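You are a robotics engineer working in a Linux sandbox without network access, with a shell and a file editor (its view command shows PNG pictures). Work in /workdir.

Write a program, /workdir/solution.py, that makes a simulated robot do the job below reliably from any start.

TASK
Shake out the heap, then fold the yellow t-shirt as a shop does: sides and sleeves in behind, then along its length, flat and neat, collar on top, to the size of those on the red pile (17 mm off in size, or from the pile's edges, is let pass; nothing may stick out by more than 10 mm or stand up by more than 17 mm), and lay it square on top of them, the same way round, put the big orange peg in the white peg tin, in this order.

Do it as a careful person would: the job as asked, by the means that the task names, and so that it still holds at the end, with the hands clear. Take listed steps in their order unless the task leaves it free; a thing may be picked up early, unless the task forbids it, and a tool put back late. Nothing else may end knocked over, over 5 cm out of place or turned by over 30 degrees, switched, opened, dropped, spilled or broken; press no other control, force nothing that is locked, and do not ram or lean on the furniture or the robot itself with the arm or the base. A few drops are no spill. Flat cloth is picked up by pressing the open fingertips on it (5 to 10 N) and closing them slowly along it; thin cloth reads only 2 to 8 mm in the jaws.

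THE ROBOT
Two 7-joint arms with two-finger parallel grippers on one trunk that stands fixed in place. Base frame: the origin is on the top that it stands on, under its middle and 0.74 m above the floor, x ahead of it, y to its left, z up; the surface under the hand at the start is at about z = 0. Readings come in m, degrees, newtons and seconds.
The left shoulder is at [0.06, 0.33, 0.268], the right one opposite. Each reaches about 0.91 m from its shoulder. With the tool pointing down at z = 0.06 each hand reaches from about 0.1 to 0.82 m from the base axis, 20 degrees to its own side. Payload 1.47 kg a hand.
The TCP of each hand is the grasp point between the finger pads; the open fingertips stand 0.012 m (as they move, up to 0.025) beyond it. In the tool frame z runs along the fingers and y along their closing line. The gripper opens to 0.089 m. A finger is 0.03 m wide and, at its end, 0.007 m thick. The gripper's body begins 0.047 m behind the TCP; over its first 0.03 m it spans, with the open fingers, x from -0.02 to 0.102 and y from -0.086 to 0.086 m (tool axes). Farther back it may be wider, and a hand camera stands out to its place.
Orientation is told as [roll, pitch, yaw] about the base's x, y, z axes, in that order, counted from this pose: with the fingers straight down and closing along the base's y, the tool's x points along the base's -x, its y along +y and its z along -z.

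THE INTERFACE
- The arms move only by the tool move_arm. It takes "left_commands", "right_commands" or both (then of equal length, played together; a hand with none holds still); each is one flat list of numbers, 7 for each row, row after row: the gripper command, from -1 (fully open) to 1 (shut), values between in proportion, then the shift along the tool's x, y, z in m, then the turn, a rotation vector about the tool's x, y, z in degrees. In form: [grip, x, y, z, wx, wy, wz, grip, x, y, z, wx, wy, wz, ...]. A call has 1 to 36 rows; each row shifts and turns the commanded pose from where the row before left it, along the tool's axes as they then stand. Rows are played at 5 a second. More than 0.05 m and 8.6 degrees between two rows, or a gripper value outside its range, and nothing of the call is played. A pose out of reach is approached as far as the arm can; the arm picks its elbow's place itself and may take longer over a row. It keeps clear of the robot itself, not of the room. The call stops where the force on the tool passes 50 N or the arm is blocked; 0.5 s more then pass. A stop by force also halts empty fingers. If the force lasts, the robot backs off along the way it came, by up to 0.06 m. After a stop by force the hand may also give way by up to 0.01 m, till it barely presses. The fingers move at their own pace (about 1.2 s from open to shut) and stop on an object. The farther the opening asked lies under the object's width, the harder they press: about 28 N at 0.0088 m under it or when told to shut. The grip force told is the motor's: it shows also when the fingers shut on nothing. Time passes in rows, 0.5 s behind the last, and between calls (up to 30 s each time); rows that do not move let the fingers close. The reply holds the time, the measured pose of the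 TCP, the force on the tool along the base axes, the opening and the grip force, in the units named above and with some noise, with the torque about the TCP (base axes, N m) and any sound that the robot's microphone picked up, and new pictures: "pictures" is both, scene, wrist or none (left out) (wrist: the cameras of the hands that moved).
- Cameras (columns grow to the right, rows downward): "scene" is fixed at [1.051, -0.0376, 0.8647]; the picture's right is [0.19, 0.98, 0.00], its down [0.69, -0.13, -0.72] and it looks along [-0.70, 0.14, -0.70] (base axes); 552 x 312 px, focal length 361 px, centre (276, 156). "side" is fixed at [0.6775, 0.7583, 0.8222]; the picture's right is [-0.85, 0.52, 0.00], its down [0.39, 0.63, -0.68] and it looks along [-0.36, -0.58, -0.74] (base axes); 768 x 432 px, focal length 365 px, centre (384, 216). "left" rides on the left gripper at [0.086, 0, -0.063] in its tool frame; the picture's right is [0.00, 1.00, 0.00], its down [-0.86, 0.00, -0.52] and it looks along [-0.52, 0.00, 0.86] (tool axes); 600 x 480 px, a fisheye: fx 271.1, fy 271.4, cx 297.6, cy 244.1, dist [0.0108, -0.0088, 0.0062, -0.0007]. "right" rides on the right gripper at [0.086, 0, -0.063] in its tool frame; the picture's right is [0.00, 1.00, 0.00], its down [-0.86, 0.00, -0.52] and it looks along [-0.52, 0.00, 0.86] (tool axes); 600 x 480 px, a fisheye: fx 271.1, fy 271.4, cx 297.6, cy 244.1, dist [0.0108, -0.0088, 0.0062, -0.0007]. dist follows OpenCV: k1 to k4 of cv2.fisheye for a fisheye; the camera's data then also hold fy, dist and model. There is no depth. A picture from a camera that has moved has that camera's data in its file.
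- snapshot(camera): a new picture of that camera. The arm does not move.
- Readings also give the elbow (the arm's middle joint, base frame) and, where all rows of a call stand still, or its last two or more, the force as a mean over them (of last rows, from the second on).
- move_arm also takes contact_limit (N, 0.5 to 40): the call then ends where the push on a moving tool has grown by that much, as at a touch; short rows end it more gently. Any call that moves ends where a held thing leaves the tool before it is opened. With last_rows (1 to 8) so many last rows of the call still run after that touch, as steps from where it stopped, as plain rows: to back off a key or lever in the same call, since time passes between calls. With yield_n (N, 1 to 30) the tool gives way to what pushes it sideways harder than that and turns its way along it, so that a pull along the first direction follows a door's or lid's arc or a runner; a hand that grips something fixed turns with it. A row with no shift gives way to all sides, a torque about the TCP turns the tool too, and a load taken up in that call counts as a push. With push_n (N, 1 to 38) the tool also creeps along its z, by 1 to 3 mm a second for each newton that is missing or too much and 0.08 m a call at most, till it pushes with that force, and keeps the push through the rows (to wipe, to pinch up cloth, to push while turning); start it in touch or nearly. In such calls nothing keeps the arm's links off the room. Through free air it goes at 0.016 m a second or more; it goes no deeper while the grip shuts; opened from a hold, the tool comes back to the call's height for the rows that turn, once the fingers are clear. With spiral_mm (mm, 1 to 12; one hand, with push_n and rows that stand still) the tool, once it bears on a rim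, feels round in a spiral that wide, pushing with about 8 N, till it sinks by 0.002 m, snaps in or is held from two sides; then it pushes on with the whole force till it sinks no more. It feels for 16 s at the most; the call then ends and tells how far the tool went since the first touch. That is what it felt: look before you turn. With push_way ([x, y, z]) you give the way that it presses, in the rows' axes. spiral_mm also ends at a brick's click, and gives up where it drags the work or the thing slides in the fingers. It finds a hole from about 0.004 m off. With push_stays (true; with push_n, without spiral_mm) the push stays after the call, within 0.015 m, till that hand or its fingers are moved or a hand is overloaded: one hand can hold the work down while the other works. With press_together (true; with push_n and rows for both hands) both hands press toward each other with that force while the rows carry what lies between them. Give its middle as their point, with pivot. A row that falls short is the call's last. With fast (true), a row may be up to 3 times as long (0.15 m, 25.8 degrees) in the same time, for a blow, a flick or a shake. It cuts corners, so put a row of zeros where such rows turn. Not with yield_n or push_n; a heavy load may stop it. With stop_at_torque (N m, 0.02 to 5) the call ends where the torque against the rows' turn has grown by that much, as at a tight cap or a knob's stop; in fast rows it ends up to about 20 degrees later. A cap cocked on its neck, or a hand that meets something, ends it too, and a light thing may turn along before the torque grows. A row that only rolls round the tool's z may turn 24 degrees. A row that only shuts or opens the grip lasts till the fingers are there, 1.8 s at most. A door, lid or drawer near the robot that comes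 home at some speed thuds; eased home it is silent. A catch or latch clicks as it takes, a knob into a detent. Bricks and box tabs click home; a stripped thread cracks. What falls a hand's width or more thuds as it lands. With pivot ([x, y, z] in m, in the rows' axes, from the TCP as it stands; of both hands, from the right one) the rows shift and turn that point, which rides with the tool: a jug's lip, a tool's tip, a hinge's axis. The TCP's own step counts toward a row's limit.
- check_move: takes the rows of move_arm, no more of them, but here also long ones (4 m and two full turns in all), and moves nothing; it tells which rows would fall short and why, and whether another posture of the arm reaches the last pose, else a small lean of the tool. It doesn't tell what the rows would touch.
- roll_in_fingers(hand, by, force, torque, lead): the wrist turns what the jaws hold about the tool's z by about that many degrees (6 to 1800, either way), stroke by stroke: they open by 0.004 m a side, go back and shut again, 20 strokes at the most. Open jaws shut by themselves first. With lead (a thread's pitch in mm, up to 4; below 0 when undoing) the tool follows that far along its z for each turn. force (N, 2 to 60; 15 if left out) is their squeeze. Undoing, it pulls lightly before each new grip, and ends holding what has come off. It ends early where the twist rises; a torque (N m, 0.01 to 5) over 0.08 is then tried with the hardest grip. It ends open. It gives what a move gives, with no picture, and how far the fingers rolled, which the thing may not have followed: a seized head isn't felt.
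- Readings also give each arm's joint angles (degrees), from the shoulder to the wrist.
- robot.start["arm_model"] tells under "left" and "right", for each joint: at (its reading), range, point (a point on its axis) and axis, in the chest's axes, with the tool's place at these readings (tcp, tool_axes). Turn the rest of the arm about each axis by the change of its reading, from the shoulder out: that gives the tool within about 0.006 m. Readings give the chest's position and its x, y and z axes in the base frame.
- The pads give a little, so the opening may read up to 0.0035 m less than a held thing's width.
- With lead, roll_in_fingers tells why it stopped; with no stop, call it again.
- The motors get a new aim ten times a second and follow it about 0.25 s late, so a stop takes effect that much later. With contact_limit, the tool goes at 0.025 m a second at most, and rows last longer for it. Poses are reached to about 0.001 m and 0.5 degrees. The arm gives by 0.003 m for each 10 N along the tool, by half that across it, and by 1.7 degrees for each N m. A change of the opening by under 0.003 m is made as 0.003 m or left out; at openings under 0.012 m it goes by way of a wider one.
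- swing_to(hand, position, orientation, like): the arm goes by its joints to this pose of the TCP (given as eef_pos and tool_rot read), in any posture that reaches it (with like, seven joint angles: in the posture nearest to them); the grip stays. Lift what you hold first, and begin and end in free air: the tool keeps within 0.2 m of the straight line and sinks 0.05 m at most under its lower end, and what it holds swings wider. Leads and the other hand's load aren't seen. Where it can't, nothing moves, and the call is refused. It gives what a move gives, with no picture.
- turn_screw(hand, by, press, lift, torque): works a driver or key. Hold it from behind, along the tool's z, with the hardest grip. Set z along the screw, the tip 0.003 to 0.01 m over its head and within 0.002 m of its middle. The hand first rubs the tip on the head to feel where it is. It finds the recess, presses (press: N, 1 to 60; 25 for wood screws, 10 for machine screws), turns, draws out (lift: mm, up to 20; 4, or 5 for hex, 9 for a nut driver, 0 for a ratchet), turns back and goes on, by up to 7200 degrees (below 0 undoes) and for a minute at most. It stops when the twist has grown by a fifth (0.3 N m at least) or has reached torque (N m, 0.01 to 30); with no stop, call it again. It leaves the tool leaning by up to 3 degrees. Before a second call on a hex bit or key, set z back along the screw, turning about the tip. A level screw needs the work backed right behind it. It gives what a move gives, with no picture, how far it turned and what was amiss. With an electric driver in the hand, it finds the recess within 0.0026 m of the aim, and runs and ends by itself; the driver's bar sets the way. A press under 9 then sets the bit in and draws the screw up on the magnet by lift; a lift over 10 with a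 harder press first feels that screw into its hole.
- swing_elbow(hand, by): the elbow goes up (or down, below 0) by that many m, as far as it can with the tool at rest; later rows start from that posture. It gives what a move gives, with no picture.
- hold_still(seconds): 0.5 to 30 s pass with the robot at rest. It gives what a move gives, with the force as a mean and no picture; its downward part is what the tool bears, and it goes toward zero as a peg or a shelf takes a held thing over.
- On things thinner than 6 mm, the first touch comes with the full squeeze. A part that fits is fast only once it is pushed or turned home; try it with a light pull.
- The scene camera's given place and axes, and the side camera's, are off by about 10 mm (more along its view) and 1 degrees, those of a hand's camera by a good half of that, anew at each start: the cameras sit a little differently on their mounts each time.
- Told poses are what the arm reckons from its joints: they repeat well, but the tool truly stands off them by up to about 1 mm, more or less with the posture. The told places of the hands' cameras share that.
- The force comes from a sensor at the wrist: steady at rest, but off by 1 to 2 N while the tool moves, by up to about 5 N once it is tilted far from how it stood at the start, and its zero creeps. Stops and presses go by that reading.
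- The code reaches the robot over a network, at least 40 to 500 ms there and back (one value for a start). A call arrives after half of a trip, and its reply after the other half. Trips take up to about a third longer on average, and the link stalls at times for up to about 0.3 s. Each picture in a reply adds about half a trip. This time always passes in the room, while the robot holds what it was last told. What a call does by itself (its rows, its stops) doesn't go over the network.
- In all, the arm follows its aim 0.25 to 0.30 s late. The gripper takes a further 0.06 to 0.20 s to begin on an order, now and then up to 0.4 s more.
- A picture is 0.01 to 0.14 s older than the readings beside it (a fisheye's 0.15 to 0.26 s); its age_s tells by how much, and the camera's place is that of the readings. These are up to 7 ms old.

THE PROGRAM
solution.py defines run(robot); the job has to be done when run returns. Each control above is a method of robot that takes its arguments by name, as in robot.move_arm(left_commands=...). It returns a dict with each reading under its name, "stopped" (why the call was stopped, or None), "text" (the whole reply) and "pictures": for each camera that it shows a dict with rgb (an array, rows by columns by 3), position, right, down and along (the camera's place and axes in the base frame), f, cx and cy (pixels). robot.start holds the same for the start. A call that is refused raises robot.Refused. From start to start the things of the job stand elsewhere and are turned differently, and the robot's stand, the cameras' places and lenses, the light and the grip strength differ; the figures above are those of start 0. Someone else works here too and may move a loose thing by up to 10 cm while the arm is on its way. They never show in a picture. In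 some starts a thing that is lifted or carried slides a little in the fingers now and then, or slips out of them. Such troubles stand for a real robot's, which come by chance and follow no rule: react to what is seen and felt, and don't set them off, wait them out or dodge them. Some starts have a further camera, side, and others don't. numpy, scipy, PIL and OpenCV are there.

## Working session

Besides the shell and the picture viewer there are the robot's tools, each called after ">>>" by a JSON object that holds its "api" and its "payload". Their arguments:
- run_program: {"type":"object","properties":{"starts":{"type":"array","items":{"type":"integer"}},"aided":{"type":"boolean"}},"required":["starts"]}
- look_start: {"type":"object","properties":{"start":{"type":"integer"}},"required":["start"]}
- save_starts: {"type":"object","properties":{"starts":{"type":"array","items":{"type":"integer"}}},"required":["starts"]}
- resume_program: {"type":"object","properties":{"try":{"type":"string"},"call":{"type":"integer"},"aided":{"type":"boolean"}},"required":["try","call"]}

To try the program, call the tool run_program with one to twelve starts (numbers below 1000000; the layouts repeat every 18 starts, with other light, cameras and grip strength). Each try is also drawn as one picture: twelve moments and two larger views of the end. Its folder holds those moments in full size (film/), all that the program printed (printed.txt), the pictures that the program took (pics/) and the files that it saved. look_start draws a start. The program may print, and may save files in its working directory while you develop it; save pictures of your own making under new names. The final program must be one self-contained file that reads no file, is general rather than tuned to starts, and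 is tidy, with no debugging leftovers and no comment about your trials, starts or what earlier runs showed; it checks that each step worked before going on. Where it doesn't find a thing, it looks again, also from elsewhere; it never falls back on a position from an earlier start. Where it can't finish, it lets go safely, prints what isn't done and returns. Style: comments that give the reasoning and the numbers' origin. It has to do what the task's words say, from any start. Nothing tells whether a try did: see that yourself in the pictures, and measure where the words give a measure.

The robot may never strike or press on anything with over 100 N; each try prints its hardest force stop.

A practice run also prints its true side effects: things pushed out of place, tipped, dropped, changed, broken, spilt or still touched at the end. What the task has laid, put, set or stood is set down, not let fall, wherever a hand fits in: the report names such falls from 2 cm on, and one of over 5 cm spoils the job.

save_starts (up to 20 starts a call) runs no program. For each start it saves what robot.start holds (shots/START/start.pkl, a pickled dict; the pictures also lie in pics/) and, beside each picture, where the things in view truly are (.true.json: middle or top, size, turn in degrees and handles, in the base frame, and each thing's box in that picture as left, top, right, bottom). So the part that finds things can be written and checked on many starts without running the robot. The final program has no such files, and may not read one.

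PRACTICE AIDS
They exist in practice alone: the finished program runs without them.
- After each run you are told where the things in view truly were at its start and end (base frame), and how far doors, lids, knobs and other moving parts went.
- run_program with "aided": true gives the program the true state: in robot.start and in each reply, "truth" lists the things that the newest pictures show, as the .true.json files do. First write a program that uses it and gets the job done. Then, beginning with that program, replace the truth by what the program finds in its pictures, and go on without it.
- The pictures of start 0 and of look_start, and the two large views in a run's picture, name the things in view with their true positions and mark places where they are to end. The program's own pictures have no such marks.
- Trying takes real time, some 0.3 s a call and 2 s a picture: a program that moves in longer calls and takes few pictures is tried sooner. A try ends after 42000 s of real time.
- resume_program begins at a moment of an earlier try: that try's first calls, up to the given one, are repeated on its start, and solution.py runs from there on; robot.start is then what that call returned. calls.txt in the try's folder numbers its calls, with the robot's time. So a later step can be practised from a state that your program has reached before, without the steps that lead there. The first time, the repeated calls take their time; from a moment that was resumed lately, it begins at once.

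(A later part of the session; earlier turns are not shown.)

>>> {"api": "run_program", "payload": {"starts": [396,398,399,401,403,404,405,406,408,409,410,413]}}

```text
start 396: the program ran to its end; ended at 407 s after 182 calls; force stops 0; side effects: none; picture: runs/033_start396/film.png
truly, at the start (base frame, m): yellow t-shirt middle [0.572, 0.541, 0.032], its own corners (two of the hem, then the upper outer ends) [[0.494, 0.527, 0.001], [0.565, 0.544, 0.001], [0.633, 0.45, 0.001], [0.508, 0.611, 0.001]], the middle of its top edge [0.658, 0.529, 0.005], 20% lying open; big orange peg middle [0.241, -0.28, 0.008], turned 5.0 degrees; white peg tin top [0.376, -0.403, 0.004], turned 172.0 degrees; folded red t-shirt middle [0.24, 0.526, 0.031], turned -110.0 degrees; folded red t-shirt middle [0.236, 0.533, 0.01], turned -112.0 degrees; white peg tin middle [0.376, -0.403, 0.03], turned -98.0 degrees; teal swim shorts middle [0.545, -0.371, 0.031], its own corners (two of the hem, then the upper outer ends) [[0.502, -0.339, 0.001], [0.531, -0.451, 0.001], [0.578, -0.413, 0.004], [0.599, -0.378, 0.001]], the middle of its top edge [0.655, -0.394, 0.02], 24% lying open
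truly, at the end (base frame, m): yellow t-shirt middle [0.229, 0.536, 0.054], its own corners (two of the hem, then the upper outer ends) [[0.289, 0.523, 0.048], [0.284, 0.486, 0.049], [0.264, 0.533, 0.067], [0.253, 0.571, 0.05]], the middle of its top edge [0.343, 0.495, 0.043], 29% lying open; big orange peg middle [0.378, -0.402, 0.012], turned -89.0 degrees; white peg tin top [0.376, -0.403, 0.004], turned 172.0 degrees; white peg tin middle [0.376, -0.403, 0.03], turned -98.0 degrees; teal swim shorts middle [0.545, -0.371, 0.031], its own corners (two of the hem, then the upper outer ends) [[0.502, -0.339, 0.001], [0.531, -0.451, 0.001], [0.578, -0.413, 0.004], [0.599, -0.378, 0.001]], the middle of its top edge [0.655, -0.394, 0.02], 24% lying open; folded red t-shirt middle [0.243, 0.525, 0.031], turned -113.0 degrees; folded red t-shirt middle [0.244, 0.529, 0.01], turned -113.0 degrees

start 398: the program ran to its end; ended at 425 s after 187 calls; force stops 0; side effects: none; picture: runs/033_start398/film.png
truly, at the start (base frame, m): yellow t-shirt middle [0.523, 0.473, 0.032], its own corners (two of the hem, then the upper outer ends) [[0.444, 0.483, 0.001], [0.517, 0.477, 0.001], [0.553, 0.367, 0.001], [0.483, 0.558, 0.001]], the middle of its top edge [0.601, 0.435, 0.005], 21% lying open; big orange peg middle [0.212, -0.23, 0.008], turned 10.0 degrees; white peg tin top [0.324, -0.349, 0.004], turned 161.0 degrees; folded red t-shirt middle [0.205, 0.546, 0.031], turned -82.0 degrees; folded red t-shirt middle [0.199, 0.551, 0.01], turned -84.0 degrees; orange hand towel middle [0.74, 0.153, 0.573], its own corners [[0.736, 0.302, 0.428], [0.722, 0.008, 0.423], [0.743, 0.004, 0.432], [0.748, 0.301, 0.427]], 5% lying open
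truly, at the end (base frame, m): yellow t-shirt middle [0.188, 0.546, 0.054], its own corners (two of the hem, then the upper outer ends) [[0.269, 0.581, 0.053], [0.277, 0.546, 0.051], [0.203, 0.583, 0.065], [0.177, 0.593, 0.055]], the middle of its top edge [0.294, 0.578, 0.045], 27% lying open; big orange peg middle [0.328, -0.346, 0.012], turned -88.0 degrees; white peg tin top [0.325, -0.349, 0.004], turned 161.0 degrees; white peg tin middle [0.325, -0.349, 0.03], turned -109.0 degrees; teal swim shorts middle [0.495, -0.37, 0.031], its own corners (two of the hem, then the upper outer ends) [[0.452, -0.339, 0.001], [0.482, -0.451, 0.001], [0.528, -0.412, 0.004], [0.549, -0.378, 0.001]], the middle of its top edge [0.605, -0.394, 0.02], 24% lying open; folded red t-shirt middle [0.202, 0.541, 0.031], turned -79.0 degrees; folded red t-shirt middle [0.198, 0.545, 0.01], turned -78.0 degrees

start 399: the program ran to its end; ended at 415 s after 161 calls; force stops 0; side effects: none; picture: runs/033_start399/film.png
truly, at the start (base frame, m): yellow t-shirt middle [0.62, 0.594, 0.032], its own corners (two of the hem, then the upper outer ends) [[0.541, 0.592, 0.001], [0.614, 0.598, 0.001], [0.666, 0.494, 0.001], [0.568, 0.673, 0.001]], the middle of its top edge [0.703, 0.569, 0.005], 21% lying open; big orange peg middle [0.297, -0.214, 0.008], turned 7.0 degrees; white peg tin top [0.399, -0.332, 0.004], turned -173.0 degrees; folded red t-shirt middle [0.334, 0.575, 0.031], turned -90.0 degrees; folded red t-shirt middle [0.328, 0.58, 0.01], turned -93.0 degrees
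truly, at the end (base frame, m): yellow t-shirt middle [0.33, 0.581, 0.053], its own corners (two of the hem, then the upper outer ends) [[0.411, 0.609, 0.053], [0.422, 0.551, 0.046], [0.362, 0.621, 0.06], [0.361, 0.559, 0.051]], the middle of its top edge [0.443, 0.587, 0.043], 28% lying open; big orange peg middle [0.399, -0.33, 0.012], turned -93.0 degrees; white peg tin top [0.399, -0.332, 0.004], turned -173.0 degrees; white peg tin middle [0.399, -0.332, 0.03], turned -83.0 degrees; teal swim shorts middle [0.595, -0.32, 0.031], its own corners (two of the hem, then the upper outer ends) [[0.552, -0.289, 0.001], [0.582, -0.401, 0.001], [0.628, -0.362, 0.004], [0.649, -0.328, 0.001]], the middle of its top edge [0.705, -0.344, 0.02], 24% lying open; folded red t-shirt middle [0.334, 0.577, 0.031], turned -87.0 degrees; folded red t-shirt middle [0.329, 0.581, 0.01], turned -88.0 degrees

start 401: the program ran to its end; ended at 446 s after 168 calls; force stops 0; side effects: none; picture: runs/033_start401/film.png
truly, at the start (base frame, m): yellow t-shirt middle [0.596, 0.315, 0.032], its own corners (two of the hem, then the upper outer ends) [[0.518, 0.305, 0.001], [0.589, 0.318, 0.001], [0.653, 0.221, 0.001], [0.536, 0.388, 0.001]], the middle of its top edge [0.682, 0.299, 0.005], 21% lying open; big orange peg middle [0.311, -0.439, 0.008], turned 1.0 degrees; white peg tin top [0.341, -0.543, 0.004], turned 21.0 degrees; folded red t-shirt middle [0.32, 0.402, 0.031], turned -95.0 degrees; teal swim shorts middle [0.595, -0.521, 0.031], its own corners (two of the hem, then the upper outer ends) [[0.552, -0.489, 0.001], [0.581, -0.601, 0.001], [0.628, -0.563, 0.004], [0.648, -0.529, 0.001]], the middle of its top edge [0.705, -0.544, 0.02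], 24% lying open; white peg tin middle [0.341, -0.543, 0.03], turned 111.0 degrees; folded red t-shirt middle [0.314, 0.408, 0.01], turned -98.0 degrees
truly, at the end (base frame, m): yellow t-shirt middle [0.317, 0.401, 0.053], its own corners (two of the hem, then the upper outer ends) [[0.406, 0.425, 0.052], [0.393, 0.365, 0.056], [0.338, 0.352, 0.057], [0.365, 0.362, 0.063]], the middle of its top edge [0.43, 0.409, 0.043], 29% lying open; big orange peg middle [0.341, -0.544, 0.012], turned -88.0 degrees; white peg tin top [0.341, -0.543, 0.004], turned 21.0 degrees; white peg tin middle [0.341, -0.543, 0.03], turned 111.0 degrees; folded red t-shirt middle [0.327, 0.403, 0.031], turned -92.0 degrees; folded red t-shirt middle [0.322, 0.406, 0.01], turned -93.0 degrees; teal swim shorts middle [0.595, -0.521, 0.031], its own corners (two of the hem, then the upper outer ends) [[0.552, -0.489, 0.001], [0.581, -0.601, 0.001], [0.628, -0.563, 0.004], [0.648, -0.529, 0.001]], the middle of its top edge [0.705, -0.544, 0.02], 24% lying open

start 403: the program ran to its end; ended at 385 s after 167 calls; force stops 0; side effects: none; picture: runs/033_start403/film.png
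truly, at the start (base frame, m): yellow t-shirt middle [0.564, 0.561, 0.032], its own corners (two of the hem, then the upper outer ends) [[0.485, 0.558, 0.001], [0.558, 0.565, 0.001], [0.612, 0.461, 0.001], [0.511, 0.639, 0.001]], the middle of its top edge [0.648, 0.537, 0.005], 21% lying open; big orange peg middle [0.259, -0.231, 0.008], turned 14.0 degrees; white peg tin top [0.331, -0.358, 0.004], turned -178.0 degrees; folded red t-shirt middle [0.291, 0.521, 0.031], turned -82.0 degrees; folded red t-shirt middle [0.285, 0.526, 0.01], turned -85.0 degrees; teal swim shorts middle [0.545, -0.371, 0.031], its own corners (two of the hem, then the upper outer ends) [[0.502, -0.339, 0.001], [0.531, -0.451, 0.001], [0.578, -0.413, 0.004], [0.599, -0.378, 0.001]], the middle of its top edge [0.655, -0.394, 0.02], 24% lying open; white peg tin middle [0.331, -0.358, 0.03], turned -88.0 degrees
truly, at the end (base frame, m): yellow t-shirt middle [0.281, 0.526, 0.053], its own corners (two of the hem, then the upper outer ends) [[0.358, 0.561, 0.058], [0.361, 0.512, 0.053], [0.301, 0.565, 0.065], [0.265, 0.567, 0.05]], the middle of its top edge [0.391, 0.556, 0.043], 28% lying open; big orange peg middle [0.332, -0.358, 0.012], turned -91.0 degrees; white peg tin top [0.331, -0.358, 0.004], turned -178.0 degrees; white peg tin middle [0.331, -0.358, 0.03], turned -88.0 degrees; folded red t-shirt middle [0.291, 0.524, 0.031], turned -77.0 degrees; teal swim shorts middle [0.545, -0.371, 0.031], its own corners (two of the hem, then the upper outer ends) [[0.502, -0.339, 0.001], [0.531, -0.451, 0.001], [0.578, -0.413, 0.004], [0.599, -0.378, 0.001]], the middle of its top edge [0.655, -0.394, 0.02], 24% lying open; folded red t-shirt middle [0.287, 0.524, 0.01],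 turned -80.0 degrees

start 404: the program ran to its end; ended at 417 s after 161 calls; force stops 0; side effects: none; picture: runs/033_start404/film.png
truly, at the start (base frame, m): yellow t-shirt middle [0.582, 0.424, 0.032], its own corners (two of the hem, then the upper outer ends) [[0.502, 0.422, 0.001], [0.575, 0.428, 0.001], [0.627, 0.324, 0.001], [0.529, 0.503, 0.001]], the middle of its top edge [0.664, 0.398, 0.005], 21% lying open; big orange peg middle [0.311, -0.376, 0.008], turned 3.0 degrees; white peg tin top [0.398, -0.558, 0.004], turned -179.0 degrees; folded red t-shirt middle [0.35, 0.328, 0.031], turned -106.0 degrees; folded red t-shirt middle [0.346, 0.335, 0.01], turned -108.0 degrees
truly, at the end (base frame, m): yellow t-shirt middle [0.345, 0.328, 0.053], its own corners (two of the hem, then the upper outer ends) [[0.426, 0.34, 0.051], [0.413, 0.266, 0.05], [0.36, 0.28, 0.051], [0.381, 0.282, 0.061]], the middle of its top edge [0.464, 0.326, 0.043], 30% lying open; big orange peg middle [0.398, -0.557, 0.012], turned -90.0 degrees; white peg tin top [0.398, -0.558, 0.004], turned -179.0 degrees; white peg tin middle [0.398, -0.558, 0.03], turned -89.0 degrees; folded red t-shirt middle [0.354, 0.328, 0.031], turned -102.0 degrees; teal swim shorts middle [0.595, -0.521, 0.031], its own corners (two of the hem, then the upper outer ends) [[0.552, -0.489, 0.001], [0.581, -0.601, 0.001], [0.628, -0.563, 0.004], [0.648, -0.529, 0.001]], the middle of its top edge [0.705, -0.544, 0.02], 24% lying open; folded red t-shirt middle [0.351, 0.331, 0.01], turned -103.0 degrees

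start 405: the program ran to its end; ended at 379 s after 156 calls; force stops 0; side effects: none; picture: runs/033_start405/film.png
truly, at the start (base frame, m): yellow t-shirt middle [0.605, 0.409, 0.032], its own corners (two of the hem, then the upper outer ends) [[0.526, 0.404, 0.001], [0.598, 0.413, 0.001], [0.655, 0.311, 0.001], [0.55, 0.486, 0.001]], the middle of its top edge [0.689, 0.387, 0.005], 21% lying open; big orange peg middle [0.301, -0.406, 0.008], turned -10.0 degrees; white peg tin top [0.366, -0.536, 0.004], turned 156.0 degrees; folded red t-shirt middle [0.294, 0.398, 0.031], turned -77.0 degrees; folded red t-shirt middle [0.287, 0.402, 0.01], turned -80.0 degrees; white peg tin middle [0.366, -0.536, 0.03], turned -114.0 degrees; teal swim shorts middle [0.595, -0.521, 0.031], its own corners (two of the hem, then the upper outer ends) [[0.552, -0.489, 0.001], [0.581, -0.601, 0.001], [0.628, -0.563, 0.004], [0.648, -0.529, 0.001]], the middle of its top edge [0.705, -0.544, 0.02], 24% lying open
truly, at the end (base frame, m): yellow t-shirt middle [0.284, 0.401, 0.053], its own corners (two of the hem, then the upper outer ends) [[0.359, 0.44, 0.053], [0.373, 0.383, 0.051], [0.341, 0.447, 0.064], [0.275, 0.44, 0.054]], the middle of its top edge [0.395, 0.435, 0.043], 28% lying open; big orange peg middle [0.364, -0.533, 0.012], turned -90.0 degrees; white peg tin top [0.366, -0.537, 0.004], turned 156.0 degrees; white peg tin middle [0.366, -0.537, 0.03], turned -114.0 degrees; folded red t-shirt middle [0.293, 0.401, 0.031], turned -74.0 degrees; folded red t-shirt middle [0.286, 0.402, 0.01], turned -76.0 degrees; teal swim shorts middle [0.595, -0.521, 0.031], its own corners (two of the hem, then the upper outer ends) [[0.552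, -0.489, 0.001], [0.581, -0.601, 0.001], [0.628, -0.563, 0.004], [0.648, -0.529, 0.001]], the middle of its top edge [0.705, -0.544, 0.02], 24% lying open

start 406: the program ran to its end; ended at 571 s after 243 calls; force stops 0; side effects: none; picture: runs/033_start406/film.png
truly, at the start (base frame, m): yellow t-shirt middle [0.442, 0.66, 0.032], its own corners (two of the hem, then the upper outer ends) [[0.364, 0.646, 0.001], [0.435, 0.663, 0.001], [0.503, 0.569, 0.001], [0.378, 0.73, 0.001]], the middle of its top edge [0.528, 0.648, 0.005], 20% lying open; big orange peg middle [0.155, -0.18, 0.008], turned -3.0 degrees; white peg tin top [0.266, -0.276, 0.004], turned 161.0 degrees; folded red t-shirt middle [0.168, 0.646, 0.031], turned -90.0 degrees; orange hand towel middle [0.69, 0.252, 0.573], its own corners [[0.686, 0.401, 0.428], [0.672, 0.108, 0.423], [0.693, 0.104, 0.432], [0.698, 0.401, 0.427]], 5% lying open; folded red t-shirt middle [0.162, 0.651, 0.01], turned -93.0 degrees; teal swim shorts middle [0.445, -0.27, 0.031], its own corners (two of the hem, then the upper outer ends) [[0.402, -0.239, 0.001], [0.431, -0.351, 0.001], [0.478, -0.313, 0.004], [0.499, -0.278, 0.001]], the middle of its top edge [0.555, -0.294, 0.02], 24% lying open
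truly, at the end (base frame, m): yellow t-shirt middle [0.161, 0.651, 0.054], its own corners (two of the hem, then the upper outer ends) [[0.218, 0.685, 0.054], [0.218, 0.647, 0.048], [0.22, 0.702, 0.059], [0.195, 0.711, 0.056]], the middle of its top edge [0.283, 0.657, 0.043], 28% lying open; big orange peg middle [0.268, -0.271, 0.012], turned -90.0 degrees; white peg tin top [0.267, -0.275, 0.004], turned 161.0 degrees; white peg tin middle [0.267, -0.275, 0.03], turned -109.0 degrees; teal swim shorts middle [0.445, -0.27, 0.031], its own corners (two of the hem, then the upper outer ends) [[0.402, -0.239, 0.001], [0.431, -0.351, 0.001], [0.478, -0.313, 0.004], [0.499, -0.278, 0.001]], the middle of its top edge [0.555, -0.294, 0.02], 24% lying open; folded red t-shirt middle [0.174, 0.65, 0.031], turned -86.0 degrees; folded red t-shirt middle [0.173, 0.655, 0.01], turned -86.0 degrees

start 408: the program ran to its end; ended at 384 s after 165 calls; force stops 0; side effects: none; picture: runs/033_start408/film.png
truly, at the start (base frame, m): yellow t-shirt middle [0.559, 0.18, 0.032], its own corners (two of the hem, then the upper outer ends) [[0.48, 0.173, 0.001], [0.552, 0.184, 0.001], [0.612, 0.084, 0.001], [0.501, 0.255, 0.001]], the middle of its top edge [0.643, 0.161, 0.005], 21% lying open; big orange peg middle [0.26, -0.538, 0.008], turned -23.0 degrees; white peg tin top [0.298, -0.67, 0.004], turned -124.0 degrees; white peg tin middle [0.298, -0.67, 0.03], turned -34.0 degrees; folded red t-shirt middle [0.301, 0.196, 0.031], turned -77.0 degrees; orange hand towel middle [0.79, -0.147, 0.573], its own corners [[0.786, 0.002, 0.428], [0.772, -0.292, 0.423], [0.793, -0.296, 0.432], [0.798, 0.001, 0.427]], 5% lying open; teal swim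 shorts middle [0.545, -0.67, 0.031], its own corners (two of the hem, then the upper outer ends) [[0.502, -0.639, 0.001], [0.532, -0.751, 0.001], [0.578, -0.712, 0.004], [0.599, -0.678, 0.001]], the middle of its top edge [0.655, -0.694, 0.02], 24% lying open; folded red t-shirt middle [0.293, 0.2, 0.01], turned -79.0 degrees
truly, at the end (base frame, m): yellow t-shirt middle [0.298, 0.223, 0.053], its own corners (two of the hem, then the upper outer ends) [[0.368, 0.252, 0.058], [0.377, 0.208, 0.05], [0.341, 0.273, 0.057], [0.314, 0.281, 0.05]], the middle of its top edge [0.41, 0.247, 0.043], 27% lying open; big orange peg middle [0.295, -0.67, 0.012], turned -92.0 degrees; white peg tin top [0.296, -0.67, 0.004], turned -124.0 degrees; white peg tin middle [0.296, -0.67, 0.03], turned -34.0 degrees; folded red t-shirt middle [0.306, 0.216, 0.031], turned -79.0 degrees; folded red t-shirt middle [0.294, 0.216, 0.01], turned -78.0 degrees; teal swim shorts middle [0.545, -0.67, 0.031], its own corners (two of the hem, then the upper outer ends) [[0.502, -0.639, 0.001], [0.532, -0.751, 0.001], [0.578, -0.712, 0.004], [0.599, -0.678, 0.001]], the middle of its top edge [0.655, -0.694, 0.02], 24% lying open

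start 409: the program ran to its end; ended at 445 s after 189 calls; force stops 0; side effects: none; picture: runs/033_start409/film.png
truly, at the start (base frame, m): yellow t-shirt middle [0.541, 0.174, 0.032], its own corners (two of the hem, then the upper outer ends) [[0.462, 0.185, 0.001], [0.535, 0.179, 0.001], [0.57, 0.068, 0.001], [0.502, 0.26, 0.001]], the middle of its top edge [0.619, 0.136, 0.005], 21% lying open; big orange peg middle [0.248, -0.556, 0.008], turned 19.0 degrees; white peg tin top [0.294, -0.683, 0.004], turned -70.0 degrees; white peg tin middle [0.294, -0.683, 0.03], turned 20.0 degrees; folded red t-shirt middle [0.291, 0.216, 0.031], turned -102.0 degrees; folded red t-shirt middle [0.286, 0.222, 0.01], turned -105.0 degrees
truly, at the end (base frame, m): yellow t-shirt middle [0.276, 0.217, 0.054], its own corners (two of the hem, then the upper outer ends) [[0.362, 0.221, 0.051], [0.343, 0.194, 0.054], [0.306, 0.128, 0.052], [0.295, 0.204, 0.047]], the middle of its top edge [0.395, 0.216, 0.043], 29% lying open; big orange peg middle [0.295, -0.679, 0.012], turned -90.0 degrees; white peg tin top [0.294, -0.683, 0.004], turned -70.0 degrees; white peg tin middle [0.294, -0.683, 0.03], turned 20.0 degrees; folded red t-shirt middle [0.288, 0.218, 0.031], turned -95.0 degrees; folded red t-shirt middle [0.286, 0.22, 0.01], turned -97.0 degrees; teal swim shorts middle [0.545, -0.671, 0.031], its own corners (two of the hem, then the upper outer ends) [[0.502, -0.639, 0.001], [0.531, -0.751, 0.001], [0.578, -0.713, 0.004], [0.598, -0.678, 0.001]], the middle of its top edge [0.655, -0.694, 0.02], 24% lying open
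Trying again, since a finger came down on something.

start 410: the program ran to its end; ended at 413 s after 174 calls; force stops 0; side effects: none; picture: runs/033_start410/film.png
truly, at the start (base frame, m): yellow t-shirt middle [0.526, 0.562, 0.032], its own corners (two of the hem, then the upper outer ends) [[0.447, 0.559, 0.001], [0.52, 0.566, 0.001], [0.574, 0.463, 0.001], [0.473, 0.64, 0.001]], the middle of its top edge [0.61, 0.538, 0.005], 21% lying open; big orange peg middle [0.201, -0.185, 0.008], turned -3.0 degrees; white peg tin top [0.3, -0.32, 0.004], turned -145.0 degrees; folded red t-shirt middle [0.24, 0.601, 0.031], turned -82.0 degrees; folded red t-shirt middle [0.233, 0.606, 0.01], turned -85.0 degrees; teal swim shorts middle [0.495, -0.321, 0.031], its own corners (two of the hem, then the upper outer ends) [[0.452, -0.289, 0.001], [0.481, -0.401, 0.001], [0.528, -0.363, 0.004], [0.549, -0.328, 0.001]], the middle of its top edge [0.605, -0.344, 0.02], 24% lying open; orange hand towel middle [0.74, 0.202, 0.573], its own corners [[0.736, 0.351, 0.428], [0.722, 0.058, 0.423], [0.743, 0.054, 0.432], [0.748, 0.351, 0.427]], 5% lying open
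truly, at the end (base frame, m): yellow t-shirt middle [0.221, 0.608, 0.054], its own corners (two of the hem, then the upper outer ends) [[0.304, 0.644, 0.052], [0.31, 0.594, 0.048], [0.246, 0.653, 0.06], [0.218, 0.651, 0.053]], the middle of its top edge [0.335, 0.623, 0.043], 27% lying open; big orange peg middle [0.302, -0.32, 0.012], turned -90.0 degrees; white peg tin top [0.301, -0.321, 0.004], turned -145.0 degrees; white peg tin middle [0.301, -0.321, 0.03], turned -55.0 degrees; teal swim shorts middle [0.495, -0.321, 0.031], its own corners (two of the hem, then the upper outer ends) [[0.452, -0.289, 0.001], [0.481, -0.401, 0.001], [0.528, -0.363, 0.004], [0.549, -0.328, 0.001]], the middle of its top edge [0.605, -0.344, 0.02], 24% lying open; folded red t-shirt middle [0.235, 0.605, 0.031], turned -81.0 degrees; folded red t-shirt middle [0.231, 0.608, 0.01], turned -81.0 degrees

start 413: the program ran to its end; ended at 395 s after 157 calls; force stops 0; side effects: none; picture: runs/033_start413/film.png
truly, at the start (base frame, m): yellow t-shirt middle [0.557, 0.664, 0.032], its own corners (two of the hem, then the upper outer ends) [[0.479, 0.651, 0.001], [0.55, 0.667, 0.001], [0.616, 0.57, 0.001], [0.495, 0.735, 0.001]], the middle of its top edge [0.643, 0.65, 0.005], 20% lying open; big orange peg middle [0.257, -0.135, 0.008], turned -9.0 degrees; white peg tin top [0.315, -0.302, 0.004], turned -172.0 degrees; folded red t-shirt middle [0.289, 0.621, 0.031], turned -61.0 degrees; teal swim shorts middle [0.545, -0.27, 0.031], its own corners (two of the hem, then the upper outer ends) [[0.502, -0.239, 0.001], [0.532, -0.351, 0.001], [0.578, -0.312, 0.004], [0.599, -0.278, 0.001]], the middle of its top edge [0.655, -0.294,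 0.02], 24% lying open; folded red t-shirt middle [0.281, 0.623, 0.01], turned -64.0 degrees; white peg tin middle [0.315, -0.302, 0.03], turned -82.0 degrees
truly, at the end (base frame, m): yellow t-shirt middle [0.274, 0.603, 0.053], its own corners (two of the hem, then the upper outer ends) [[0.332, 0.679, 0.051], [0.353, 0.625, 0.051], [0.316, 0.581, 0.057], [0.335, 0.598, 0.067]], the middle of its top edge [0.375, 0.664, 0.043], 28% lying open; big orange peg middle [0.317, -0.3, 0.012], turned -90.0 degrees; white peg tin top [0.316, -0.302, 0.004], turned -172.0 degrees; white peg tin middle [0.316, -0.302, 0.03], turned -82.0 degrees; teal swim shorts middle [0.545, -0.27, 0.031], its own corners (two of the hem, then the upper outer ends) [[0.502, -0.239, 0.001], [0.532, -0.351, 0.001], [0.578, -0.312, 0.004], [0.599, -0.278, 0.001]], the middle of its top edge [0.655, -0.294, 0.02], 24% lying open; folded red t-shirt middle [0.28, 0.614, 0.031], turned -59.0 degrees; folded red t-shirt middle [0.268, 0.612, 0.01], turned -59.0 degrees
```

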